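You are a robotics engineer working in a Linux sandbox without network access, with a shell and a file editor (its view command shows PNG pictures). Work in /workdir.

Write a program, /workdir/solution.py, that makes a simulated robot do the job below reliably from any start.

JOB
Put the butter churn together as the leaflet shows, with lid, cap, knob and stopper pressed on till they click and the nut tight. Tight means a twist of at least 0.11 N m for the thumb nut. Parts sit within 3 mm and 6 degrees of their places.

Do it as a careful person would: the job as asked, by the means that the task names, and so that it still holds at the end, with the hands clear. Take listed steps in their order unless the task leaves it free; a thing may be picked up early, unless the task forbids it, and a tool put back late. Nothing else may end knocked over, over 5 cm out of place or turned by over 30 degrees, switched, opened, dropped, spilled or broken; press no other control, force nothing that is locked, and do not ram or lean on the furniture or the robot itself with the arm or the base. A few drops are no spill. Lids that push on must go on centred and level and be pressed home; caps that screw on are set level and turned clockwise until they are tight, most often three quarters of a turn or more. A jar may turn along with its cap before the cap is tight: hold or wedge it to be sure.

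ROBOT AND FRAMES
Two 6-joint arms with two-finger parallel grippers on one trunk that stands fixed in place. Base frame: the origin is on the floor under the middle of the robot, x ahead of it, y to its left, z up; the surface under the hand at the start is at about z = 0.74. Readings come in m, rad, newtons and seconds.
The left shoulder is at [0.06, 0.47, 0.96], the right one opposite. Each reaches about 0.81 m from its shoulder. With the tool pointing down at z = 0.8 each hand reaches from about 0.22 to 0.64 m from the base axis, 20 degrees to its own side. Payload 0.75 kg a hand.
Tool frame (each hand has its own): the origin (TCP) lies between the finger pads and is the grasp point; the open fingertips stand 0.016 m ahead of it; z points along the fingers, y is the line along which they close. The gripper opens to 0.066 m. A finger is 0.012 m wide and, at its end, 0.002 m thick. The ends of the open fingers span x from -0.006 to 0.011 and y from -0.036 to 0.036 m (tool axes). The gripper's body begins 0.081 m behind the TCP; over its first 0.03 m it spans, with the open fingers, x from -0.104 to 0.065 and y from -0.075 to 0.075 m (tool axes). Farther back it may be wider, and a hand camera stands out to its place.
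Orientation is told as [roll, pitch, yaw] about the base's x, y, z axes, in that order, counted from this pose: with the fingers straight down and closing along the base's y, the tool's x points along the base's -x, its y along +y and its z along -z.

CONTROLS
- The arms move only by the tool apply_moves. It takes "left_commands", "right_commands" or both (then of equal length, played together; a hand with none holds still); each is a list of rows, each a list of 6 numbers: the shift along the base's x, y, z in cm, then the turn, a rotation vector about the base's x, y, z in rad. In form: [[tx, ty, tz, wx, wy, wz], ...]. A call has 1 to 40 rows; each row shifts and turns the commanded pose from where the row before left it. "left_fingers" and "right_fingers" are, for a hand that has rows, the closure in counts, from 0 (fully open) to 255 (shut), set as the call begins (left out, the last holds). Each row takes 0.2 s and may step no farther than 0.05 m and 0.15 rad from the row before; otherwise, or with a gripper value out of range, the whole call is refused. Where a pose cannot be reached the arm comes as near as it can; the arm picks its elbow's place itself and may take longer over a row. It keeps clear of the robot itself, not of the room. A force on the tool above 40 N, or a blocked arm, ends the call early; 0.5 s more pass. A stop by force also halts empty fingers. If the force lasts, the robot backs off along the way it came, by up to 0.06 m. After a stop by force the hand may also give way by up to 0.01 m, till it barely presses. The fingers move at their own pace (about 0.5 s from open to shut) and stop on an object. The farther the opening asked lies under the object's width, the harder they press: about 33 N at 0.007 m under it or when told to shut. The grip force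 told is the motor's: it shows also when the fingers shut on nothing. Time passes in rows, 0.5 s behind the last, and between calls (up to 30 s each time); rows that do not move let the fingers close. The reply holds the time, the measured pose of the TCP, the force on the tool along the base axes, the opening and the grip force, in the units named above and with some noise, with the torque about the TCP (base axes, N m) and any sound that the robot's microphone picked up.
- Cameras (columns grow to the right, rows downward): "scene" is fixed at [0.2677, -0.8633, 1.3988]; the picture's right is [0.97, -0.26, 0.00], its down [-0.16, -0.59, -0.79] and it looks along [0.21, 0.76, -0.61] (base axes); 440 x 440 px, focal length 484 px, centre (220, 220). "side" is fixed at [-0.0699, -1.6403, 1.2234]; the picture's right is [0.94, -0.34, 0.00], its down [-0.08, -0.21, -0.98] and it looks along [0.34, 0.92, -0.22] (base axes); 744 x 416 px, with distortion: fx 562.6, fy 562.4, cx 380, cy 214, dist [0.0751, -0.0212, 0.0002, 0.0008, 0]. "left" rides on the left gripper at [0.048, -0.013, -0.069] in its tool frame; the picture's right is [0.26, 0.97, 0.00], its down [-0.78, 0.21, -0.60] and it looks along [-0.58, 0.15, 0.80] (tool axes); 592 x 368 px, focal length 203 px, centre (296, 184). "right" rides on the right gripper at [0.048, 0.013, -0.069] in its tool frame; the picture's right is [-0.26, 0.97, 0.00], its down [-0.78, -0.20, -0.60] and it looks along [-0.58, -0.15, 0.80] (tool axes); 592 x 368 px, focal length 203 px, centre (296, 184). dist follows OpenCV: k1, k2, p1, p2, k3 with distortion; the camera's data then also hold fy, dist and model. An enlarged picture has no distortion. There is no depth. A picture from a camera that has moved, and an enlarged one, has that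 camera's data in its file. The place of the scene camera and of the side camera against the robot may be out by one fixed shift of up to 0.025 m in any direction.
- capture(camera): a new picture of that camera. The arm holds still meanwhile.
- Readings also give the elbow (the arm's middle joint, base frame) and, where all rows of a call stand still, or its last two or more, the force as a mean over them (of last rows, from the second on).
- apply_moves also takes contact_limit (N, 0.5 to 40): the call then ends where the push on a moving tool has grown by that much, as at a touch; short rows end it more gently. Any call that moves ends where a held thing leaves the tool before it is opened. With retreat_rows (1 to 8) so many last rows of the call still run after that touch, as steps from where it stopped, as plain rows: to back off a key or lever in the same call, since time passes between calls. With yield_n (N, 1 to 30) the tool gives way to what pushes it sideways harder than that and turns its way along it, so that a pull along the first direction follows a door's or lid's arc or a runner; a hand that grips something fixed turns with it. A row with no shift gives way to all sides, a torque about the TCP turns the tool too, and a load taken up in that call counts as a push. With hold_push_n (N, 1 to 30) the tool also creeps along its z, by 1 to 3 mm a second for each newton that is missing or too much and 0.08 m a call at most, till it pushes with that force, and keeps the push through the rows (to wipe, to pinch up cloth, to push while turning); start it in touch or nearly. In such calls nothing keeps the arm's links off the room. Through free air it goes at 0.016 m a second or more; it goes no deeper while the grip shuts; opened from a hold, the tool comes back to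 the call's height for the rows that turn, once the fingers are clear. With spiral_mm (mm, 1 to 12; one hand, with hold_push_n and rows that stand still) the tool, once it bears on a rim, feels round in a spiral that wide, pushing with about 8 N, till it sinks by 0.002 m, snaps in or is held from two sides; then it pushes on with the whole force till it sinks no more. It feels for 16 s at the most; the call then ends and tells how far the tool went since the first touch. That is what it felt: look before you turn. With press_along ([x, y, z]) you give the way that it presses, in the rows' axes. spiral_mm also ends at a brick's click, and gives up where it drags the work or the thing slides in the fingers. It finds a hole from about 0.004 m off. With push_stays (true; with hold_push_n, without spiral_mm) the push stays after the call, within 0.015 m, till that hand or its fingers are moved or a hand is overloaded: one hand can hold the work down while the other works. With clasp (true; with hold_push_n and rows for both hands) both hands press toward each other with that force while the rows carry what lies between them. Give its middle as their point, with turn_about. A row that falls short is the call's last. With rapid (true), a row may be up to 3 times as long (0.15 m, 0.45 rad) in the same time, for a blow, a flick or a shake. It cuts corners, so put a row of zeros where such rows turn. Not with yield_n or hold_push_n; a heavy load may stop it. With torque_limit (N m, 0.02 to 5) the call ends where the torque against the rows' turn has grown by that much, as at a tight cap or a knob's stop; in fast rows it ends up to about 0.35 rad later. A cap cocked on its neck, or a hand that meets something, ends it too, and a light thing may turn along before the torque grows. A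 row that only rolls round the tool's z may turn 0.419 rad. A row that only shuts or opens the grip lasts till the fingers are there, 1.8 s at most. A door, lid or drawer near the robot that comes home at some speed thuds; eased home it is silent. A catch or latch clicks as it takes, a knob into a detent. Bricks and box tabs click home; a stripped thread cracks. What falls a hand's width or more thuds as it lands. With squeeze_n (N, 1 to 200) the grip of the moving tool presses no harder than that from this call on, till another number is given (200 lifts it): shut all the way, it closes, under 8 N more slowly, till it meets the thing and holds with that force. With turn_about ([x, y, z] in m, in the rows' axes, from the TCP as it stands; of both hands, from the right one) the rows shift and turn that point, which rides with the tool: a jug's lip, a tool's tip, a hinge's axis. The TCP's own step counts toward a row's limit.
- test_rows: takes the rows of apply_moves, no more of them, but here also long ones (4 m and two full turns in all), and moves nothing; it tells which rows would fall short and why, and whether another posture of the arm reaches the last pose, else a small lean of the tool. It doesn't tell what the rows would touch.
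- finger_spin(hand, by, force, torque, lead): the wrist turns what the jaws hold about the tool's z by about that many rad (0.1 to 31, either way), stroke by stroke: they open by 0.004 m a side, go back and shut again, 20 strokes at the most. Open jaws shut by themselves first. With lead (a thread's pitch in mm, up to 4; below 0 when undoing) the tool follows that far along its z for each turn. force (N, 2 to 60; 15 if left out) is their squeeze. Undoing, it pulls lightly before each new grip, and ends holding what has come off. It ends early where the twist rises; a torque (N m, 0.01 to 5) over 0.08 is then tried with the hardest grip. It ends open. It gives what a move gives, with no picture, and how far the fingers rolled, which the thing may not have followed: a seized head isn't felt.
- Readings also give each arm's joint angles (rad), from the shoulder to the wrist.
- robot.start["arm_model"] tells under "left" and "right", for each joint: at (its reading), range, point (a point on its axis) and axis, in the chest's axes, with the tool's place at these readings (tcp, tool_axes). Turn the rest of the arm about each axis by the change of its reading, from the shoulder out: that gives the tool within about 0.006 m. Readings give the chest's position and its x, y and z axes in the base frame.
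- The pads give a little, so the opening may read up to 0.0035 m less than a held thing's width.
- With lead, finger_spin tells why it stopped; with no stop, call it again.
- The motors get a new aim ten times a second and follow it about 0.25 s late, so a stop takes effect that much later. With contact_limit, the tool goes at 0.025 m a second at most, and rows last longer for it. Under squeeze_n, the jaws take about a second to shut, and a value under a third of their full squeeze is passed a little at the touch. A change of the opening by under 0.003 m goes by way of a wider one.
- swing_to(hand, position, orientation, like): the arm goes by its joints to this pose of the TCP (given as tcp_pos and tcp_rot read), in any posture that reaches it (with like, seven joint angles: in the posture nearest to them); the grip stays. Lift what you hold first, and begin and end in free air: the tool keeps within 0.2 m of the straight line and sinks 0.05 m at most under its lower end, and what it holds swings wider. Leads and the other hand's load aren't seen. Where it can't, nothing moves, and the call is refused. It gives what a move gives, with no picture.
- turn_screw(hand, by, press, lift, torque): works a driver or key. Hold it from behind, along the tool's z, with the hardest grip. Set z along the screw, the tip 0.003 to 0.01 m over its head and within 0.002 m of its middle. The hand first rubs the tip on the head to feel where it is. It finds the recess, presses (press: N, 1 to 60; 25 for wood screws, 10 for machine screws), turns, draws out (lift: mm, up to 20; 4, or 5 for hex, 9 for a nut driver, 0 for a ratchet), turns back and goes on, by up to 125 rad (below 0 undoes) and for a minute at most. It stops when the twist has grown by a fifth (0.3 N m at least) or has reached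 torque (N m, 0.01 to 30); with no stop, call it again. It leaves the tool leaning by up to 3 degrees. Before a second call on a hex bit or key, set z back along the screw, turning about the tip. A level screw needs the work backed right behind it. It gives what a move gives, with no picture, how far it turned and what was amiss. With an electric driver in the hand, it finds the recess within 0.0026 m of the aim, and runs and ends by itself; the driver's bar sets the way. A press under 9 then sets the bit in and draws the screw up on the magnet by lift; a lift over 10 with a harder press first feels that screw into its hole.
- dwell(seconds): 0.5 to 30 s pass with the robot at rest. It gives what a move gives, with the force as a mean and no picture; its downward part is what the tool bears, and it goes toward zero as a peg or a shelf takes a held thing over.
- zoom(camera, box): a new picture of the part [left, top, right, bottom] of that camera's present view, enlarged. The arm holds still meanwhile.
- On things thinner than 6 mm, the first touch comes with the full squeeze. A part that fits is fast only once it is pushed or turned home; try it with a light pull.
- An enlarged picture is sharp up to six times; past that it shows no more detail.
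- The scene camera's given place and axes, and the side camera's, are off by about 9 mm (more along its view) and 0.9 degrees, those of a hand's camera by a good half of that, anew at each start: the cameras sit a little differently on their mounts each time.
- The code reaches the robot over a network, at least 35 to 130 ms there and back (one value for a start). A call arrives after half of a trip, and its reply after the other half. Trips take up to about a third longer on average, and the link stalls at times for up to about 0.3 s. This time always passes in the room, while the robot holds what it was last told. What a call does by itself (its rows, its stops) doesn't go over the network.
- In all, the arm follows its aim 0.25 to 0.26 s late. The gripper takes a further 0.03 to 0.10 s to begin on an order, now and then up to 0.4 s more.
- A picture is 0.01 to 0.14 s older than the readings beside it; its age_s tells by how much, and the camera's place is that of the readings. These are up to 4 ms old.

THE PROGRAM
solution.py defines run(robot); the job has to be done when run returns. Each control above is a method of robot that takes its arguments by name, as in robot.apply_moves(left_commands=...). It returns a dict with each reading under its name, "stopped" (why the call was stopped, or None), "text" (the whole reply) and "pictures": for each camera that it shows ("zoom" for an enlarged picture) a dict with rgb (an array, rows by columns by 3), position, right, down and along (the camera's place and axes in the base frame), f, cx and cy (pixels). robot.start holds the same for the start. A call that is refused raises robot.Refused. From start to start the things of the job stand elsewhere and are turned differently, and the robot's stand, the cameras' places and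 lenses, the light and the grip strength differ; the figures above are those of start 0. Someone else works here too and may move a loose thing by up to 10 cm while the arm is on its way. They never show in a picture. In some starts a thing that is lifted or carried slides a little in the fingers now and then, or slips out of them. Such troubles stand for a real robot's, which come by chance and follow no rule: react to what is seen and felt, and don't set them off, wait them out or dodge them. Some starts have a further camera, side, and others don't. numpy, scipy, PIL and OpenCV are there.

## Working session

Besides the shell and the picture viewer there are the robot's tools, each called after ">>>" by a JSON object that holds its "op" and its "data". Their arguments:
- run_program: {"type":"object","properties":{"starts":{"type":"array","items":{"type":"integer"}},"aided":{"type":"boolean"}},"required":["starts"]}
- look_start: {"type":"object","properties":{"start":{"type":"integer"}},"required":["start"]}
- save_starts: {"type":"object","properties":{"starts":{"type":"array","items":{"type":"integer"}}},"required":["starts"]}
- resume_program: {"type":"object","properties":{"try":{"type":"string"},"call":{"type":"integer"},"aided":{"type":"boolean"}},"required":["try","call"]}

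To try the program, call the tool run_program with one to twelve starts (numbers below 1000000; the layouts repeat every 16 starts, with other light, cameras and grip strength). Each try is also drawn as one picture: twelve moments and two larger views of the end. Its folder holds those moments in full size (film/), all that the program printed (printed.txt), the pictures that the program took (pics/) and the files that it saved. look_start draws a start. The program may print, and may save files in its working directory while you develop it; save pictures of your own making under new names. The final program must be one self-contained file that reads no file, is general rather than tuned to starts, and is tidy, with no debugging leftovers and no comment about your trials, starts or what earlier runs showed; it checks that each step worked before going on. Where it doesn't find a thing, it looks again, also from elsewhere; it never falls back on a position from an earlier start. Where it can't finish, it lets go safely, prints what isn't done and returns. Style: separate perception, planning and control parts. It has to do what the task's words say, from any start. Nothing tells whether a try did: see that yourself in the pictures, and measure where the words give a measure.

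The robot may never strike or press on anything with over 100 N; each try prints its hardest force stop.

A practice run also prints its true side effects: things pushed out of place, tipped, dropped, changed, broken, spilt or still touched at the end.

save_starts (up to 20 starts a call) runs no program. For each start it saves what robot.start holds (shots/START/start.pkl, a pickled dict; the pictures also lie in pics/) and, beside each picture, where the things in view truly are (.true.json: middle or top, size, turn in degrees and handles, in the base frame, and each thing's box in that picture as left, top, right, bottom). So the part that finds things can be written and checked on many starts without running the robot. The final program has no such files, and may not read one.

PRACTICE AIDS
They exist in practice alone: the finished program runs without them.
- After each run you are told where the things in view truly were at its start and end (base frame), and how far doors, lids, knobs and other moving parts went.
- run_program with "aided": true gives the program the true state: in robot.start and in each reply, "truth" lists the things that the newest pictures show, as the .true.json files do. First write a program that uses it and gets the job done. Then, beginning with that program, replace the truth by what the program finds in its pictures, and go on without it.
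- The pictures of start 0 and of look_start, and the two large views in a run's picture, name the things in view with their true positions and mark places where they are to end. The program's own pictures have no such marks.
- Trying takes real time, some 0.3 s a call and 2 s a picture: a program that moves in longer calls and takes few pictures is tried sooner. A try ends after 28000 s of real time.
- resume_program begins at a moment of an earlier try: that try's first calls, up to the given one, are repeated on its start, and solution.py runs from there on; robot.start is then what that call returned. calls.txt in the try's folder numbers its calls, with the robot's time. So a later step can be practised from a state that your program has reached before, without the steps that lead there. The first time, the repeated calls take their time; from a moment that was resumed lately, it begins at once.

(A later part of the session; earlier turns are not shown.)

```bash
cd /workdir && cat src/a_geometry.py src/b_shapes.py src/b2_parts.py
```

```text
"""Puts the butter churn together with two arms, guided by the hand cameras.

The file has five parts: geometry, models of the things, perception, planning
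and control; the job at the end strings them together. Poses are 4 x 4
matrices, lengths are metres unless a name or comment says millimetres.
"""
import contextlib
import copy
import itertools
from functools import partial

import cv2
import numpy as np
from scipy import ndimage, signal
from scipy.spatial import ConvexHull, cKDTree
from scipy.spatial.transform import Rotation

# =============================================================================
# Geometry
# =============================================================================

MM = 1e-3
DEG = np.pi / 180
X, Y, Z = np.eye(3)
TOOL_DOWN = np.diag([-1.0, 1.0, -1.0])
ALL_ROUND = np.arange(0, 360, 15) * DEG
NO_BURDEN = (0.0, np.zeros(3))


def unit(v):
    v = np.asarray(v, float)
    return v / np.maximum(np.linalg.norm(v, axis=-1, keepdims=True), 1e-12)


def norm(v):
    return float(np.linalg.norm(v))


def turn(vector):
    return cv2.Rodrigues(np.asarray(vector, float))[0]


def turn_vector(matrix):
    return Rotation.from_matrix(matrix).as_rotvec()


def turn_onto(a, b):
    """The smallest rotation that takes direction a to direction b."""
    axis = np.cross(unit(a), unit(b))
    if norm(axis) < 1e-9 and np.dot(a, b) < 0:
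        axis = np.cross(a, [0.3, 0.5, 0.8])
    return turn(unit(axis) * angle_between(a, b))


def angle_between(a, b):
    return float(np.arccos(np.clip(unit(a) @ unit(b), -1, 1)))


def wrap(angle, period=2 * np.pi):
    return (angle + period / 2) % period - period / 2


def heading(v):
    return float(np.arctan2(v[1], v[0]))


def pose(position=(0, 0, 0), rotation=None):
    result = np.eye(4)
    result[:3, 3] = position
    if rotation is not None:
        result[:3, :3] = rotation
    return result


def spun(angle, position=(0, 0, 0)):
    return pose(position, turn(Z * angle))


def inverse(frame):
    return pose(-frame[:3, :3].T @ frame[:3, 3], frame[:3, :3].T)


def carry(frame, points):
    return np.asarray(points, float) @ frame[:3, :3].T + frame[:3, 3]


def shifted(frame, shift):
    return pose(frame[:3, 3] + shift, frame[:3, :3])


def turned_about(frame, rotation, pivot):
    return pose(pivot + rotation @ (frame[:3, 3] - pivot), rotation @ frame[:3, :3])


def between(a, b, share):
    step = turn_vector(b[:3, :3] @ a[:3, :3].T)
    return pose(a[:3, 3] + share * (b[:3, 3] - a[:3, 3]), turn(share * step) @ a[:3, :3])


def gap(a, b):
    """Distance and angle between two poses."""
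    return norm(a[:3, 3] - b[:3, 3]), norm(turn_vector(a[:3, :3] @ b[:3, :3].T))


def tool_rotation(bearing, tilt=0.0, roll=0.0):
    """Fingers down, leaning out along the bearing by tilt, rolled about themselves."""
    return turn(Z * bearing) @ turn(-Y * tilt) @ TOOL_DOWN @ turn(Z * roll)


class Kinematics:
    """One arm: waist, shoulder, elbow and a three-joint wrist, with the same signs on both sides."""

    USED = [0, 1, 3, 4, 5, 6]
    MARGINS = np.array([0.1, 0.03, 0.1, 0.1, 0.1, 0.1])
    WRIST_TO_TOOL = np.array([[0, 0, 1.0], [0, 1, 0], [-1, 0, 0]])

    def __init__(self, start, hand):
        model = start["arm_model"][hand]
        point, axis = (np.array(model[key])[self.USED] for key in ("point", "axis"))
        at = np.array(model["at"])[self.USED]
        self.shoulder = np.array(start["chest position"]) + point[1]
        self.upper = norm(point[2] - point[1])
        self.fore = norm(point[4] - point[2])
        self.hand = norm(np.array(model["tcp"]) - point[4])
        mirror = np.sign(axis[0, 2])
        self.signs = np.array([mirror, 1, 1, mirror, 1, mirror])
        self.crook = np.arccos((point[2] - point[1])[2] / self.upper) - at[1]
        self.limits = np.sort(np.array(model["range"])[self.USED] * self.signs[:, None], axis=1)

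    def joints_of(self, angles):
        return np.array(angles)[self.USED] * self.signs

    def angles_of(self, q):
        return [float(a) for a in np.insert(q * self.signs, 2, 0.0)]

    def bearing(self, point):
        return heading(point - self.shoulder)

    def reach(self, point):
        return norm((point - self.shoulder)[:2])

    def slack(self, tool):
        """How much farther the wrist could go from the shoulder."""
        return self.upper + self.fore - norm(tool[:3, 3] - tool[:3, 2] * self.hand - self.shoulder)

    def chain(self, q):
        """Axis and place of each joint, and the tool's pose."""
        waist = turn(Z * q[0])
        elbow = self.shoulder + waist @ turn(Y * (q[1] + self.crook)) @ Z * self.upper
        fore = waist @ turn(Y * (q[1] + q[2] - np.pi / 2))
        wrist = elbow + fore[:, 0] * self.fore
        rolled = fore @ turn(X * q[3])
        bent = rolled @ turn(Y * q[4])
        tool = pose(wrist + bent[:, 0] * self.hand, bent @ turn(X * q[5]) @ self.WRIST_TO_TOOL)
        axes = np.array([Z, waist[:, 1], waist[:, 1], fore[:, 0], rolled[:, 1], bent[:, 0]])
        return axes, np.array([self.shoulder, self.shoulder, elbow, wrist, wrist, wrist]), tool

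    def forward(self, q):
        return self.chain(q)[2]

    def jacobian(self, q):
        axes, places, tool = self.chain(q)
        return np.hstack([np.cross(axes, tool[:3, 3] - places), axes]).T

    def torques(self, q, burden):
        """What gravity puts on each joint; the burden is a weight (N) at a point in the tool's frame."""
        axes, places, tool = self.chain(q)
        weights = ((1.9, places[2], 2), (9.0, places[3], 3), (4.3, carry(tool, [-0.02, 0, -0.133]), 6),
                   (burden[0], carry(tool, burden[1]), 6))
        return sum(weight * np.sum(np.cross(point - places, -Z) * axes, axis=1) * (np.arange(6) < joints)
                   for weight, point, joints in weights)

    def posture(self, tool):
        """Joint angles for a tool pose, or for the nearest to it that the arm's length allows."""
        wrist = tool[:3, 3] - tool[:3, 2] * self.hand - self.shoulder
        a, b, waist = self.upper, self.fore, heading(wrist)
        span = min(max(norm(wrist), 0.12), a + b - 1e-6)
        shoulder = (np.arccos(wrist[2] / norm(wrist)) - self.crook
                    - np.arccos((a * a + span * span - b * b) / (2 * a * span)))
        elbow = np.pi + self.crook - np.arccos((a * a + b * b - span * span) / (2 * a * b))
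        m = (turn(Z * waist) @ turn(Y * (shoulder + elbow - np.pi / 2))).T @ tool[:3, :3] @ self.WRIST_TO_TOOL.T
        return np.array([waist, shoulder, elbow, np.arctan2(m[1, 0], -m[2, 0]),
                         np.arccos(np.clip(m[0, 0], -1, 1)), np.arctan2(m[0, 1], m[0, 2])])

    def solve(self, tool, slack=0.0):
        """Joint angles for a tool pose, or None where the arm keeps less than slack in hand."""
        if not slack + 1e-5 < self.slack(tool) < self.upper + self.fore - 0.12:
            return None
        q = self.posture(tool)
        if slack and (np.any(q < self.limits[:, 0] + self.MARGINS) or np.any(q > self.limits[:, 1] - self.MARGINS)
                      or q[4] < 0.2 or abs(q[3]) > 1.7):
            return None
        return q


# =============================================================================
# Models of the things
# =============================================================================

MATERIALS = ["red", "blue", "green", "wood", "brass", "black", "ivory", "steel"]


class Shape:
    """Creases, round walls and solid cores of a rigid thing. Built in mm, kept in metres.

    A crease sample is a row of: point, tangent, the normals of its two faces,
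    whether it is convex, and how far it lies inside its own core.
    A spot is a row of: point, normal and the number of its material.
    """

    def __init__(self):
        self.creases = np.zeros((0, 14))
        self.spots = np.zeros((0, 7))
        self.walls, self.cylinders, self.blocks = [], [], []

    def crease(self, points, tangents, first, second, convex=True, inset=0.0):
        columns = np.broadcast_arrays(np.asarray(points, float) * MM, tangents, first, second)
        flags = np.tile([convex, inset * MM], (len(columns[0]), 1))
        self.creases = np.vstack([self.creases, np.hstack([*columns, flags])])

    def spot(self, points, normals, material):
        points, normals = np.broadcast_arrays(np.asarray(points, float) * MM, normals)
        number = np.full((len(points), 1), MATERIALS.index(material))
        self.spots = np.vstack([self.spots, np.hstack([points, normals, number])])

    def lathe(self, profile, material=None, at=(0, 0), faint=(), solid=True):
        """A turned form. The (radius, height) profile runs out, up and in again round the material."""
        profile, centre = np.array(profile, float), np.r_[at, 0.0]
        steps = np.diff(profile, axis=0)
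        normals = unit(steps[:, ::-1] * [1, -1])
        for k, (radius, height) in enumerate(profile):
            a, b = max(k - 1, 0), min(k, len(steps) - 1)
            if radius == 0 or k in faint:
                continue
            ring = circle(round(8 * np.sqrt(round(radius))) * 2)
            convex = steps[a, 0] * steps[b, 1] - steps[a, 1] * steps[b, 0] >= 0
            sunk = normals[a, 0] < -0.1 and normals[b, 1] < 0.99
            self.crease(centre + ring * radius + Z * height, np.cross(Z, ring),
                        ring * normals[a, 0] + Z * normals[a, 1], ring * normals[b, 0] + Z * normals[b, 1],
                        convex, 4.0 * sunk)
        for (r0, z0), (r1, z1), normal in zip(profile, profile[1:], normals):
            if z1 > z0:
                self.walls.append(np.array([*at, r0, z0, r1, z1]) * MM)
                if solid:
                    self.cylinders.append(np.array([*at, min(r0, r1) - 0.25, z0, z1]) * MM)
            length = np.hypot(r1 - r0, z1 - z0)
            if material and length > 2.5 and z1 >= z0:
                for share in (0.5,) if length < 9 else (0.25, 0.75):
                    ring = circle(10)
                    self.spot(centre + ring * (r0 + share * (r1 - r0)) + Z * (z0 + share * (z1 - z0)),
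                              ring * normal[0] + Z * normal[1], material)
        return self

    def prism(self, outline, low, high, material=None, hidden=(), step=2.0, hole=False):
        """A convex outline (anticlockwise) drawn up from low to high; hidden sides join other material."""
        corners = np.c_[np.array(outline, float), np.zeros(len(outline))]
        sides = np.roll(corners, -1, axis=0) - corners
        normals = np.cross(unit(sides), Z)
        for k, (corner, side, normal) in enumerate(zip(corners, sides, normals)):
            if k in hidden:
                continue
            along = corner + spread(norm(side), step)[:, None] * side
            self.crease(along + Z * high, unit(side), -normal if hole else normal, Z)
            if hole:
                continue
            self.crease(along + Z * low, unit(side), normal, -Z)
            if (k - 1) % len(corners) not in hidden and normal @ normals[k - 1] < 0.8:
                heights = low + spread(high - low, 1.5 * step) * (high - low)
                self.crease(corner + heights[:, None] * Z, Z, normal, normals[k - 1])
            if material and norm(side) > 8:
                grid = [corner + u * side + Z * (low + v * (high - low)) for u in (0.2, 0.5, 0.8) for v in (0.3, 0.7)]
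                self.spot(grid, normal, material)
        if not hole:
            if material:
                self.spot((corners + corners.mean(axis=0)) / 2 + Z * high, Z, material)
            offsets = np.r_[np.sum(normals * corners, axis=1), high, -low] - 0.12
            self.blocks.append(np.c_[np.vstack([normals, Z, -Z]), offsets * MM])
        return self

    def taper(self, near, far, material=None, step=1.5):
        """A block between two rings of corners; of the far ring's own edges none is drawn."""
        near, far = np.array(near, float), np.array(far, float)
        middle = np.mean([near, far], axis=(0, 1))

        def outward(a, b, c):
            normal = unit(np.cross(b - a, c - a))
            return normal * np.sign(normal @ (a - middle))

        following = np.roll(near, -1, axis=0)
        faces = [outward(*corners) for corners in zip(near, following, far)]
        end = outward(*near[:3])
        for k, face in enumerate(faces):
            for goal, neighbour in ((following[k], end), (far[k], faces[k - 1])):
                edge = goal - near[k]
                self.crease(near[k] + spread(norm(edge), step)[:, None] * edge, unit(edge), face, neighbour)
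        if material:
            self.spot((near + following + far + np.roll(far, -1, axis=0)) / 4, np.array(faces), material)
        return self.solid(np.vstack([near, far]))

    def solid(self, corners):
        planes = np.unique(ConvexHull(corners).equations.round(5), axis=0)
        self.blocks.append(np.c_[planes[:, :3], (-planes[:, 3] - 0.12) * MM])
        return self

    def teeth(self, count, phase, flank, low, high):
        """Gear teeth; the flank is a list of (radius, half width) from root to tip."""
        outline = np.array([(r, -w) for r, w in flank] + [(r, w) for r, w in flank[::-1]])
        for k in range(count):
            rotation = turn(Z * (phase + 2 * np.pi * k / count))[:2, :2]
            self.prism(outline @ rotation.T, low, high, hidden=(len(outline) - 1,), step=3.0)
        return self

    def joined(self, others):
        """A copy of the shape with round ones added, each given with its place."""
        whole = copy.deepcopy(self)
        for shape, (x, y, z) in others:
            whole.creases = np.vstack([whole.creases, shape.creases + np.r_[x, y, z, np.zeros(11)]])
            whole.spots = np.vstack([whole.spots, shape.spots + np.r_[x, y, z, np.zeros(4)]])
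            whole.walls += [wall + (x, y, 0, z, 0, z) for wall in shape.walls]
            whole.cylinders += [core + (x, y, 0, z, z) for core in shape.cylinders]
        return whole

    def hides(self, points, eye):
        """Which of the points the shape covers from the eye, both in its own frame."""
        rays = eye - points
        covered = np.zeros(len(points), bool)
        with np.errstate(divide="ignore", invalid="ignore"):
            for x, y, radius, low, high in self.cylinders:
                flat = points[:, :2] - (x, y)
                a, b = np.sum(rays[:, :2] ** 2, axis=1), np.sum(flat * rays[:, :2], axis=1)
                root = np.sqrt(b * b - a * (np.sum(flat ** 2, axis=1) - radius ** 2))
                ends = (np.array([[low + 0.1 * MM], [high - 0.1 * MM]]) - points[:, 2]) / rays[:, 2]
                enter = np.maximum(np.maximum((-b - root) / a, ends.min(axis=0)), 0)
                covered |= enter < np.minimum(np.minimum((root - b) / a, ends.max(axis=0)), 1)
            for planes in self.blocks:
                rate = planes[:, :3] @ rays.T
                share = (planes[:, 3:] - planes[:, :3] @ points.T) / rate
                covered |= (np.where(rate < 0, share, 0).max(axis=0) < np.where(rate >= 0, share, 1).min(axis=0))
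        return covered

    def outline(self, eye):
        """Points and tangents of all edges that show from the eye."""
        rows = self.creases
        rays = unit(eye - rows[:, :3])
        first, second = (np.sum(rays * rows[:, k:k + 3], axis=1) > 0.03 for k in (6, 9))
        keep = np.where(rows[:, 12] > 0, first | second, first & second)
        points, tangents, insets = [rows[keep, :3]], [rows[keep, 3:6]], [rays[keep] * rows[keep, 13:]]
        for x, y, r0, z0, r1, z1 in self.walls:
            flat = eye[:2] - (x, y)
            cosine = (r0 + (r1 - r0) / (z1 - z0) * (eye[2] - z0)) / max(norm(flat), 1e-6)
            if abs(cosine) > 0.97:
                continue
            for side in (-1, 1):
                out = turn(Z * (heading(flat) + side * np.arccos(cosine)))[:, 0]
                low, high = out * r0 + (x, y, z0), out * r1 + (x, y, z1)
                shares = spread(z1 - z0, max(1.3 * MM, (z1 - z0) / 25))
                points.append(low + shares[:, None] * (high - low))
                tangents.append(np.tile(unit(high - low), (len(shares), 1)))
                insets.append(np.zeros((len(shares), 3)))
        points, tangents, insets = map(np.vstack, (points, tangents, insets))
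        seen = ~self.hides(points + insets, eye)
        return points[seen], tangents[seen]

    def patches(self, eye):
        """Points and materials of the spots that show from the eye."""
        rows = self.spots[np.sum(unit(eye - self.spots[:, :3]) * self.spots[:, 3:6], axis=1) > 0.25]
        rows = rows[~self.hides(rows[:, :3], eye)]
        return rows[:, :3], rows[:, 6].astype(int)


def circle(count):
    angles = np.arange(count) * 2 * np.pi / count
    return np.c_[np.cos(angles), np.sin(angles), np.zeros(count)]


def spread(length, step):
    count = max(1, round(length / step))
    return (np.arange(count) + 0.5) / count


def box(x0, x1, half):
    return np.array([(x0, -half), (x1, -half), (x1, half), (x0, half)])


FULL_OPENING = 0.066
FINGERTIP, NUT_GRIP = np.array([[3.0, 0, 16.0], [1.6, 0, 16.0]]) * MM
TABLE, BOARD, GROUND = 0.74, 0.748, 0.744
FARTHEST = 0.8  # no arm reaches the table farther ahead

# Distances in mm: the lid's post and filler from its middle, the crank's pin from the wheel's.
POST, FILLER, CRANK = 38.0, -34.0, 50.7
GEAR_TEETH, WHEEL_TEETH = 12, 26
JAR_RINGS = np.array([54.1, 42.2])
JAR_WEIGHT = 6.5  # N


def finger_ring(z, opening, side):
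    """Corners of a finger's section, in mm."""
    back = 16 - z
    near, far, inner, outer = 8 + 0.198 * back, -1.94 - 0.358 * back, 0.101 * back - 0.1, 1.63 + 0.446 * back
    return [(x, side * (opening / MM / 2 + y), z)
            for x, y in ((near, inner), (near, outer), (far, outer), (far, inner))]


def jaws(opening):
    """The two fingers in the tool's frame."""
    shape = Shape()
    for side in (-1, 1):
        shape.taper(finger_ring(16, opening, side), finger_ring(-22, opening, side), "black")
        shape.solid(finger_ring(-21, opening, side) + finger_ring(-42, opening, side))
        shape.solid([(x, side * (opening / MM / 2 + y), z) for y in (6.2, 31) for x, z in
                     ((-24, -41), (20, -39), (26.5, -45), (28, -52), (24, -58), (20, -80), (-25, -80))])
    return shape


def jar_shape():
    shape = Shape().lathe([(55.5, 1), (55.5, 130), (51.6, 130)], solid=False)
    shape.lathe([(radius, 0) for radius in JAR_RINGS], solid=False)
    return shape.lathe([(11.1, 7.3), (11.1, 23.3), (8.3, 23.3), (5.2, 20.1), (5.2, 8)], "ivory", faint=(4,))


def shaft_end_shape(step):
    """The square and the pin at the top of the paddle."""
    shape = Shape().prism(box(-3.2, 3.2, 3.2), 129.8, 139.3, step=step)
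    return shape.lathe([(2.6, 139.3), (2.6, 145.6), (1.7, 147.8), (0, 147.8)])


def paddle_shape():
    shape = shaft_end_shape(1.5).lathe([(0, 0), (3.5, 0), (5, 2), (5, 129.8), (2.5, 129.8)], "steel", faint=(2, 4))
    for k, (low, high) in enumerate([(23.7, 50.7), (57.9, 84.7)] * 2):
        shape.prism(box(6, 41, 2.75) @ turn(Z * k * np.pi / 2)[:2, :2].T, low, high, "wood", step=3.5)
    return shape


def lid_shape():
    shape = Shape().lathe([(48.5, 0), (51, 8.2), (58, 8.2), (58, 14.2), (12, 14.2)], "red", faint=(4,))
    shape.lathe([(11.5, 15.2), (5.3, 15.2), (5.3, 5)], "brass", faint=(2,))
    shape.lathe([(13.9, 14.2), (13.9, 25.8), (10, 25.8), (10, 5)], "red", at=(FILLER, 0), faint=(3,))
    shape.lathe([(11, 14.2), (11, 16.2), (5, 16.2)], "red", at=(POST, 0), faint=(2,))
    return shape.lathe([(5, 16.2), (5, 47.3), (4, 47.3), (4, 55.5), (3, 57.6), (0, 57.6)], "steel", at=(POST, 0))


def gear_shape():
    shape = Shape().lathe([(0, 0), (9.33, 0), (9.33, 9.5), (5.5, 9.5)], "brass", faint=(3,))
    shape.teeth(GEAR_TEETH, 15 * DEG, [(9.33, 1.3), (12, 1.1), (13.8, 0.4)], 0.1, 9.4)
    return shape.prism(box(-3.55, 3.55, 3.55), 0, 9.5, step=0.9, hole=True)


def wheel_shape():
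    shape = Shape().lathe([(0, 0), (23.5, 0), (23.5, 9.6), (11, 9.6), (11, 30.2), (5.35, 30.2), (5.35, 9)],
                          "ivory", faint=(6,))
    shape.teeth(WHEEL_TEETH, 0.0, [(23.5, 1.3), (26, 1.25), (28, 0.35)], 0.2, 9.4)
    shape.prism(box(9, 58.1, 7), 25.6, 29.6, "ivory", hidden=(3,))
    return shape.lathe([(3.4, 29.6), (3.4, 45.1), (2.3, 46.1), (0, 46.1)], "steel", at=(CRANK, 0))


def turned_shape(material, *profile, faint=()):
    return Shape().lathe(profile, material, faint=faint)


class Hold:
    """A place to grip a part, in mm: the point on which the fingertips close, and the width there.

    They close along the part's y, turned by one of the turns (degrees, each with its cost) or by half a round more.
    A round part has no turns.
    """

    def __init__(self, point, width, turns=None):
        self.point, self.width = np.array(point) * MM, width * MM
        self.turns = turns and [((angle + half) * DEG, cost) for angle, cost in turns.items() for half in (0, 180)]


class Part:
    """A loose thing: its looks, its bulk as cylinders (x, y, radius, low, high), and where it can be held.

    mark is the height and the radius of its most telling patch, which is of the given material.
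    period is the turn after which it looks the same, 0 for a round thing; lies is its tilt once it has fallen over.
    leans is the range of the fingers' angle to its axis (degrees) in which it can be put in its place.
    """

    def __init__(self, name, shape, bulk, material, mark, *holds, period=0.0, lies=None, leans=(-10, 10)):
        self.name, self.shape, self.material, self.period, self.lies = name, shape, material, period, lies
        self.bulk, self.mark, self.holds, self.width = np.array(bulk) * MM, np.array(mark) * MM, holds, holds[0].width
        self.leans = np.array(leans) * DEG
        self.corners = shape.creases[ConvexHull(shape.creases[:, :3]).vertices, :3]
        self.hull = np.vstack([circle(12 if r < 0.02 else 24) * r + (x, y, z) for x, y, r, low, high in self.bulk
                               for z in np.linspace(low, high, 2 + int((high - low) / 0.03))])
        self.height = self.hull[:, 2].max()
        self.middle = np.array([0, 0, self.height / 2])
        self.size = float(np.ptp(self.hull, axis=0).max())

    def lowest(self, frame):
        return carry(frame, self.corners)[:, 2].min()

    def highest(self, frame):
        return carry(frame, self.corners)[:, 2].max()

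    def allows(self, lean, excess):
        return self.leans[0] - excess < lean < self.leans[1] + excess

    def distance(self, points):
        """The least distance from points in the part's frame to its bulk, below 0 inside."""
        out = np.linalg.norm(points[:, None, :2] - self.bulk[:, :2], axis=2) - self.bulk[:, 2]
        up = np.maximum(self.bulk[:, 3] - points[:, 2:], points[:, 2:] - self.bulk[:, 4])
        return np.min(np.hypot(np.maximum(out, 0), np.maximum(up, 0)) + np.minimum(np.maximum(out, up), 0))


JAR = Part("jar", jar_shape(), [(0, 0, 56, 0, 130)], "ivory", (0, 25), Hold((0, 53.7, 108), 4), leans=(-60, 60))
PADDLE = Part("paddle", paddle_shape(), [(0, 0, 5, 0, 148), (0, 0, 41, 23, 83)], "wood", (54, 22),
              Hold((0, 0, 105), 10), period=np.pi, lies=110, leans=(-20, 70))
LID = Part("lid", lid_shape(), [(0, 0, 58, 0, 12), (POST, 0, 5, 12, 58), (FILLER, 0, 14, 12, 26)], "red", (14, 50),
           Hold((POST, 0, 32), 10, {90 + off: abs(off) / 20 for off in range(-90, 90, 10)}), period=2 * np.pi)
GEAR = Part("gear", gear_shape(), [(0, 0, 13.8, 0, 9.5)], "brass", (6, 12),
            Hold((0, 0, 2.5), 27, dict.fromkeys(range(0, 180, 30), 0)), period=np.pi / 2, lies=90)
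CAP = Part("cap", turned_shape("black", (0, 0), (8, 0), (8, 11), (6, 13), (0, 13)),
           [(0, 0, 8, 0, 13)], "black", (7, 8), Hold((0, 0, 3.5), 16), lies=90)
WHEEL = Part("wheel", wheel_shape(),
             [(0, 0, 28, 0, 9.5), (0, 0, 11, 9, 30), *((x, 0, 7, 25, 29.6) for x in (13, 21, 29, 37, 45, 52)),
              (CRANK, 0, 3.4, 30, 46)], "ivory", (12, 26),
             Hold((0, 0, 15), 22, {off: abs(off) / 40 for off in range(-20, 21, 10)}),
             Hold((CRANK, 0, 33.5), 7, {90 + off: 2 + abs(off) / 60 for off in range(-90, 90, 10)}), period=2 * np.pi)
NUT = Part("nut", turned_shape("steel", (0, 0), (12.5, 0), (13.5, 1), (13.5, 11), (12.5, 12), (4.35, 12), (4.35, 2),
                               faint=(6,)),
           [(0, 0, 13.5, 0, 12)], "steel", (7, 13), Hold((0, 0, 4), 26), lies=90, leans=(0, 0))
KNOB = Part("knob", turned_shape("wood", (0, 0), (9.5, 0), (9.5, 30), (7.5, 32), (0, 32)),
            [(0, 0, 9.5, 0, 32)], "wood", (16, 12), Hold((0, 0, 16), 19), lies=90)
STOPPER = Part("stopper", turned_shape("blue", (0, 0), (8, 0), (9.8, 4), (9.8, 10), (13, 10), (13, 19.9), (11, 22),
                                       (0, 22), faint=(2,)),
               [(0, 0, 10, 0, 10), (0, 0, 13, 10, 22)], "blue", (14, 13), Hold((0, 0, 12.5), 26), lies=70)
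PARTS = [JAR, PADDLE, LID, GEAR, CAP, WHEEL, NUT, KNOB, STOPPER]
SHAFT_END = shaft_end_shape(0.7)

# Where each part's origin belongs: on which other part, and where in that one's frame (mm).
SEATS = {PADDLE: (JAR, (0, 0, 8)), LID: (JAR, (0, 0, 122)), GEAR: (LID, (0, 0, 15.5)), CAP: (LID, (0, 0, 26.1)),
         WHEEL: (LID, (POST, 0, 16.2)), NUT: (LID, (POST, 0, 47.5)), KNOB: (WHEEL, (CRANK, 0, 29.6)),
         STOPPER: (LID, (FILLER, 0, 15.8))}
THREAD_LENGTH, THREAD_PITCH = 6.9 * MM, 1.25 * MM
# The round parts that, once on, never shift against another one, with their places in its frame (mm).
RIDERS = {LID: {part: SEATS[part][1] for part in (CAP, NUT, STOPPER)}, WHEEL: {NUT: (0, 0, 31.3)}}


def seat_of(part, spin=0.0):
    return spun(spin, np.array(SEATS[part][1]) * MM)
```

```bash
cd /workdir && cat src/c_fit.py src/c2_search.py
```

```text
# =============================================================================
# Perception
# =============================================================================

class View:
    """A picture with the pose of its camera and the things that stand in its way."""

    def __init__(self, picture, camera=None, screens=()):
        self.rgb = picture["rgb"]
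        self.f, self.centre = picture["f"], np.array([picture["cx"], picture["cy"]]) - 0.5
        self.camera = camera_pose(picture) if camera is None else camera
        self.screens = list(screens)
        self.size = np.array(self.rgb.shape[1::-1])
        self.tones = np.log(self.rgb.astype(np.float32) + 20)
        self.blurs = {}

    @property
    def eye(self):
        return self.camera[:3, 3]

    def blurred(self, sigma):
        if sigma not in self.blurs:
            self.blurs[sigma] = cv2.GaussianBlur(self.tones, (0, 0), sigma)
        return self.blurs[sigma]

    def project(self, points):
        local = (np.asarray(points) - self.eye) @ self.camera[:3, :3]
        return self.centre + self.f * local[..., :2] / np.maximum(local[..., 2:], 1e-3)

    def ray(self, pixels):
        flat = (np.asarray(pixels, float) - self.centre) / self.f
        return unit(np.concatenate([flat, np.ones_like(flat[..., :1])], axis=-1) @ self.camera[:3, :3].T)

    def on_level(self, pixels, height):
        rays = self.ray(pixels)
        return self.eye + rays * (height - self.eye[2]) / np.minimum(rays[..., 2:], -1e-3)

    def scale(self, point):
        """Pixels per metre at a point."""
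        return self.f / np.maximum((point - self.eye) @ self.camera[:3, 2], 0.02)

    def shows(self, points, margin=3):
        pixels = self.project(points)
        free = np.all((pixels > margin) & (pixels < self.size - 1 - margin), axis=1)
        for shape, frame in self.screens:
            back = inverse(frame)
            free &= ~shape.hides(carry(back, points), carry(back, self.eye))
        return free

    def edges(self, shape, frame):
        """A shape's edge points in its own frame, their pixels and their normals in the picture."""
        points, tangents = shape.outline(carry(inverse(frame), self.eye))
        placed = carry(frame, points)
        pixels = self.project(placed)
        along = self.project(placed + tangents @ frame[:3, :3].T * 1e-4) - pixels
        keep = self.shows(placed) & (np.hypot(*along.T) > 0.15e-4 * self.scale(frame[:3, 3]))
        return points[keep], pixels[keep], unit(along[keep])[:, ::-1] * [1, -1]

    def steps(self, pixels, normals, pace, reach=9, most=4):
        """Offsets and strengths of the strongest colour steps across each edge point."""
        image = self.blurred(round(max(0.6, 0.55 * pace), 1))
        offsets = np.arange(-reach - 2, reach + 3) * pace
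        across = pixels[:, None] + offsets[None, :, None] * normals[:, None]
        aside = (normals[:, ::-1] * [1, -1])[:, None] * max(pace, 1.2)
        lines = [cv2.remap(image, (across + k * aside).astype(np.float32), None, cv2.INTER_LINEAR,
                           borderMode=cv2.BORDER_REPLICATE) for k in (-1, 0, 1)]
        mean = sum(lines) / 3
        slope = np.sqrt(np.mean((mean[:, 2:] - mean[:, :-2]) ** 2, axis=2))
        sideways = np.sqrt(np.mean((lines[2] - lines[0])[:, 2:-2] ** 2, axis=2)) * pace / max(pace, 1.2)
        left, middle, right = slope[:, :-2], slope[:, 1:-1], slope[:, 2:]
        peak = (middle > left) & (middle >= right) & (middle > 1.3 * sideways)
        faint = max(0.02, 2.5 * np.median(slope.min(axis=1) + np.quantile(slope, 0.3, axis=1)))
        strength = np.where(peak, middle ** 2 / (middle ** 2 + (1.5 * faint) ** 2), 0)
        place = offsets[2:-2] + pace * 0.5 * (left - right) / np.minimum(left - 2 * middle + right, -1e-6) * peak
        best = np.argsort(-middle * peak, axis=1)[:, :most]
        return np.take_along_axis(place, best, 1), np.take_along_axis(strength, best, 1)


def camera_pose(picture):
    axes = Rotation.from_matrix(np.array([picture["right"], picture["down"], picture["along"]]).T)
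    return pose(picture["position"], axes.as_matrix())


class Fit:
    """A fitted pose, the share of the edges that were found, and the pose's uncertainty."""

    def __init__(self, frame, score=0.0, count=0, spread_of_pose=None):
        self.frame, self.score, self.count, self.covariance = frame, score, count, spread_of_pose
        self.colour, self.shown, self.hand = 0.5, 1.0, None

    @property
    def merit(self):
        return self.score * (0.5 + 0.5 * self.colour) * min(1.0, self.count / 40)

    def doubt(self, point=(0, 0, 0)):
        """Standard deviation of a point of the thing, in its worst direction."""
        if self.covariance is None:
            return np.inf
        rates = np.hstack([np.eye(3), np.cross(np.eye(3), np.asarray(point, float)).T])
        return float(np.sqrt(np.linalg.eigvalsh(rates @ self.covariance @ rates.T)[-1]))


def fit_pose(shape, guess, views, search=2 * MM, freedom=(20 * MM, 0.3, 0.3), anchor=None):
    """Moves a shape from a guess until its edges lie on the pictures' edges.

    freedom says how far the place, the lean and the spin may differ from the anchor's.
    A thing that changes between the views has a list of shapes.
    """
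    shapes = shape if isinstance(shape, list) else [shape] * len(views)
    frame, anchor = guess.copy(), guess if anchor is None else anchor
    stiffness = np.diag(1 / np.repeat(freedom, (3, 2, 1)) ** 2)
    finest = min(1 / view.scale(frame[:3, 3]) for view in views)
    widths = [search]
    while widths[-1] > 3.5 * finest:
        widths.append(widths[-1] * 0.55)
    for width in widths + [widths[-1]]:
        matches = []
        for view, shown in zip(views, shapes):
            points, pixels, normals = view.edges(shown, frame)
            scales = view.scale(carry(frame, points))
            near = scales > 1.45 * scales.min(initial=np.inf)
            for group in (near, ~near):
                if group.sum() >= 8:
                    scale = scales[group].mean()
                    offsets, strengths = view.steps(pixels[group], normals[group], max(0.8, width * scale / 7))
                    found = np.sum(pixels[group] * normals[group], axis=1)[:, None] + offsets
                    matches.append((view, points[group], normals[group], found, strengths,
                                    max(0.7, width * scale / 4), scale))
        if not matches:
            return Fit(guess)
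        linear = [(*edge_misses(view, frame, points, normals, found), strengths, sigma)
                  for view, points, normals, found, strengths, sigma, _ in matches]
        homeward = np.r_[frame[:3, :3].T @ (anchor[:3, 3] - frame[:3, 3]),
                         turn_vector(frame[:3, :3].T @ anchor[:3, :3])]
        step = np.zeros(6)
        for ease in (1.6, 1.2, 1.0, 0.8):
            normal, pull = stiffness.copy(), stiffness @ homeward
            for misses, rates, strengths, sigma in linear:
                likely = strengths * np.exp(-0.5 * ((misses - (rates @ step)[:, None]) / (sigma * ease)) ** 2)
                weights = likely / (likely.sum(axis=1, keepdims=True) + 0.15) / (sigma * ease) ** 2
                normal += rates.T @ (rates * weights.sum(axis=1)[:, None])
                pull += rates.T @ np.sum(weights * misses, axis=1)
            step = np.linalg.solve(normal, pull)
        frame = frame @ pose(step[:3], turn(step[3:]))
    hits = []
    for view, points, normals, found, strengths, _, scale in matches:
        misses, _ = edge_misses(view, frame, points, normals, found)
        hits.append(np.max(strengths * np.exp(-0.5 * (misses / max(0.9, 0.18 * MM * scale)) ** 2), axis=1))
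    hits = np.concatenate(hits)
    return Fit(frame, float(hits.mean()), len(hits), np.linalg.inv(normal))


def edge_misses(view, frame, points, normals, found):
    """Pixels from each edge point to its candidates, and how they change with the pose."""
    seen = inverse(view.camera) @ frame
    local = carry(seen, points)
    flat = local[:, :2] / local[:, 2:]
    misses = found - np.sum((view.centre + view.f * flat) * normals, axis=1)[:, None]
    gradient = view.f / local[:, 2:] * np.c_[normals, -np.sum(normals * flat, axis=1)] @ seen[:3, :3]
    return misses, np.hstack([gradient, np.cross(points, gradient)])




# The merit from which a fit counts as the part, and that from which no other stance or place is tried.
FOUND, LIKELY, SURE = 0.27, 0.42, 0.55

# Hue in degrees, its tolerance, and the least and greatest saturation of each coloured material.
HUES = {"red": (0, 14, 0.36, 1.0), "blue": (213, 22, 0.42, 1.0), "green": (122, 40, 0.2, 1.0),
        "wood": (28, 10, 0.33, 0.78), "brass": (42, 13, 0.62, 1.0), "ivory": (36, 22, 0.10, 0.36)}


def ramp(values, low, high):
    return np.clip((values - low) / (high - low), 0, 1)


def material_maps(rgb):
    """For each material, how well each pixel's colour suits it."""
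    hue, saturation, value = cv2.split(cv2.cvtColor(rgb.astype(np.float32) / 255, cv2.COLOR_RGB2HSV))
    maps = {name: ramp(np.abs(wrap(hue - middle, 360)), 1.5 * width, 0.7 * width) * ramp(value, 0.06, 0.14)
            * ramp(saturation, low - 0.06, low + 0.04) * ramp(saturation, high + 0.1, high)
            for name, (middle, width, low, high) in HUES.items()}
    maps["ivory"] = np.maximum(maps["ivory"], 0.75 * ramp(saturation, 0.25, 0.15)) * ramp(value, 0.25, 0.45)
    maps["black"] = ramp(value, 0.36, 0.2) * ramp(saturation * value, 0.12, 0.05)
    maps["steel"] = ramp(saturation, 0.35, 0.2) * ramp(value, 0.12, 0.25)
    return np.array([maps[name] for name in MATERIALS])


def direction_maps(view):
    """For each of eight directions, how clear an edge with that normal lies near each pixel."""
    across, down = (cv2.Sobel(view.blurred(0.7), cv2.CV_32F, *order) / 4 for order in ((1, 0), (0, 1)))
    xx, yy, xy = (np.mean(a * b, axis=2) for a, b in ((across, across), (down, down), (across, down)))
    power, angle = np.hypot(xx - yy, 2 * xy), np.arctan2(2 * xy, xx - yy) / 2
    clear = power / (power + max(0.05, 2.5 * np.sqrt(np.median(power))) ** 2)
    maps = [(clear * np.cos(angle - k * np.pi / 8) ** 12).astype(np.float32) for k in range(8)]
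    return np.array([0.5 * m + 0.5 * cv2.dilate(m, np.ones((3, 3))) for m in maps])


def aimed(view, point, scale, half):
    """The view turned toward a point, at so many pixels per metre there and so many to each side."""
    rotation = turn_onto(view.camera[:3, 2], point - view.eye) @ view.camera[:3, :3]
    f = scale * norm(point - view.eye)
    source, target = (np.array([[a, 0, c[0]], [0, a, c[1]], [0, 0, 1]])
                      for a, c in ((view.f, view.centre), (f, (half, half))))
    warp = source @ view.camera[:3, :3].T @ rotation @ np.linalg.inv(target)
    smooth = cv2.GaussianBlur(view.rgb, (0, 0), max(0.3, 0.4 * view.scale(point) / scale))
    rgb = cv2.warpPerspective(smooth, warp, (2 * half + 1,) * 2, flags=cv2.INTER_LINEAR | cv2.WARP_INVERSE_MAP,
                              borderMode=cv2.BORDER_REPLICATE)
    return View({"rgb": rgb, "f": f, "cx": half + 0.5, "cy": half + 0.5}, pose(view.eye, rotation))


def slide(shape, guesses, view, radius, grain):
    """Slides each guessed pose across the view; gives (score, pose) at its best place, best first."""
    outlines = []
    for guess in guesses:
        points, _, _ = view.edges(shape, guess)
        outlines.append(carry(guess, points))
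    shown = np.vstack(outlines)
    if len(shown) < 8:
        return []
    middle = (shown.min(axis=0) + shown.max(axis=0)) / 2
    scale = min(1 / grain, view.scale(middle))
    travel = int(radius * scale) + 1
    size = int(np.linalg.norm(shown - middle, axis=1).max() * scale * 1.3) + 2
    local = aimed(view, middle, scale, travel + size)
    local.screens = view.screens
    maps = np.concatenate([direction_maps(local), material_maps(local.rgb)])
    windows = np.lib.stride_tricks.sliding_window_view(maps, (2 * travel + 1,) * 2, axis=(1, 2))
    offsets = np.hypot(*np.mgrid[-travel:travel + 1, -travel:travel + 1]) / travel
    results = []
    for guess in guesses:
        _, pixels, normals = local.edges(shape, guess)
        spots, materials = shape.patches(carry(inverse(guess), view.eye))
        seen = local.shows(carry(guess, spots))
        directions = np.round(np.arctan2(normals[:, 1], normals[:, 0]) * 8 / np.pi).astype(int) % 8
        scores = -0.05 * offsets ** 2
        for weight, layers, places in ((0.7, directions, pixels),
                                       (0.3, 8 + materials[seen], local.project(carry(guess, spots[seen])))):
            some = np.random.default_rng(0).permutation(len(layers))[:300]
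            if len(some):
                columns, rows = np.clip(np.round(places[some]).astype(int) - travel, 0, 2 * size).T
                scores = scores + weight * windows[layers[some], rows, columns].mean(axis=0)
        row, column = np.unravel_index(np.argmax(scores), scores.shape)
        ray = local.ray(local.centre + (column - travel, row - travel))
        results.append((scores[row, column], turned_about(guess, turn_onto(middle - view.eye, ray), view.eye)))
    return sorted(results, key=lambda result: -result[0])


class Survey:
    """A view spread out on a level, in which the patches that may be parts are picked out."""

    STEP = 2 * MM

    def __init__(self, view, middle, radius):
        offsets = np.arange(-radius, radius, self.STEP)
        self.view = view
        self.points = np.dstack([*np.meshgrid(middle[0] + offsets, middle[1] + offsets),
                                 np.full((len(offsets),) * 2, middle[2])])
        self.free = view.shows(self.points.reshape(-1, 3)).reshape(self.points.shape[:2])
        smooth = cv2.GaussianBlur(view.rgb, (0, 0), max(0.4, 0.3 * view.scale(middle) * self.STEP))
        rgb = cv2.remap(smooth, view.project(self.points).astype(np.float32), None, cv2.INTER_LINEAR,
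                        borderMode=cv2.BORDER_REPLICATE)
        self.materials = dict(zip(MATERIALS, material_maps(rgb)))
        self.tones, ground = (np.log(image + np.float32(20)) for image in (rgb, cv2.medianBlur(rgb, 35)))
        self.contrast = ramp(np.abs(self.tones - ground).max(axis=2), 0.04, 0.2)
        self.inside = ndimage.binary_erosion(self.free, iterations=2)

    def blobs(self, material, radius):
        """How much more of a material there is at each place than round it."""
        suits = self.materials[material]
        if material in ("ivory", "steel"):
            suits = 0.3 * (1 - self.materials["green"]) + 0.7 * np.maximum(suits, 0.6 * self.materials["steel"])
            suits = suits * self.contrast
        inner, outer = (cv2.GaussianBlur((suits * self.inside).astype(np.float32), (0, 0), share * radius / self.STEP,
                                         borderType=cv2.BORDER_CONSTANT) for share in (0.6, 1.3))
        return inner - outer

    def rings(self, radii):
        """How well edges follow circles of these radii round each place."""
        across, down = (cv2.Sobel(self.tones.mean(axis=2), cv2.CV_32F, *order) / 4 for order in ((1, 0), (0, 1)))
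        edges = (across + 1j * down) ** 2
        edges *= self.inside / (np.abs(edges) + 0.05 ** 2)
        reach = int(max(radii) / self.STEP) + 4
        offsets = np.add.outer(1j * np.arange(-reach, reach + 1), np.arange(-reach, reach + 1))
        kernel = sum(np.exp(-0.5 * (np.abs(offsets) - radius / self.STEP) ** 2) for radius in radii)
        return signal.fftconvolve(edges, kernel / kernel.sum() * np.exp(-2j * np.angle(offsets)), "same").real

    def patches(self, part):
        """The places where the part's mark may be, as (strength, point). The glass shows by the rings of its foot."""
        strength = self.rings(JAR_RINGS * MM) if part is JAR else self.blobs(part.material, part.mark[1])
        peaks = (strength > 0.07) & (strength == ndimage.maximum_filter(strength, int(3 * part.mark[1] / self.STEP)))
        level = self.points[0, 0, 2] + part.mark[0] - 0.01
        return [(float(value), self.view.on_level(self.view.project(point), level))
                for value, point in zip(strength[peaks], self.points[peaks])]

    def boards(self):
        """Places on the green boards, a centimetre apart."""
        green = ndimage.binary_opening((self.materials["green"] > 0.5) & self.free, iterations=8)
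        return self.points[::5, ::5, :2][green[::5, ::5]]

    def share(self, material, points):
        """How much of the ground at the points is of a material."""
        cells = np.round((np.asarray(points)[:, :2] - self.points[0, 0, :2]) / self.STEP).astype(int)
        columns, rows = np.clip(cells, 0, len(self.free) - 1).T
        free = self.free[rows, columns]
        return float(self.materials[material][rows, columns][free].mean()) if free.any() else 0.0


def standing_poses(part, point):
    """The part upright, turned every way, with its mark at a point."""
    return [spun(angle, point - Z * part.mark[0]) for angle in np.arange(0, part.period or DEG, 10 * DEG)]


def spun_poses(part, frame, most=7.5 * DEG):
    """The part turned either way, by so much at most."""
    most, step = min(most, part.period / 2), (2.5 if most < 10 * DEG else 5) * DEG
    return [frame @ spun(k * step) for k in sorted(range(-round(most / step), round(most / step) + 1), key=abs)]


def leaning_poses(part, frame, angles, count=6):
    """The part tipped about its mark by these angles (degrees) in all directions."""
    pivot = carry(frame, Z * part.mark[0])
    return [turned_about(frame, turn(way * angle * DEG), pivot) for angle in angles for way in circle(count)]


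def fallen_poses(part, point):
    """The part on its side, with its mark over a point that was found for it standing."""
    spins = np.arange(0, part.period or DEG, 45 * DEG)
    poses = [frame for spin in spins
             for frame in leaning_poses(part, spun(spin, point - Z * part.mark[0]), [part.lies], 24)]
    return [shifted(frame, Z * (point[2] - part.mark[0] - part.lowest(frame))) for frame in poses]
```

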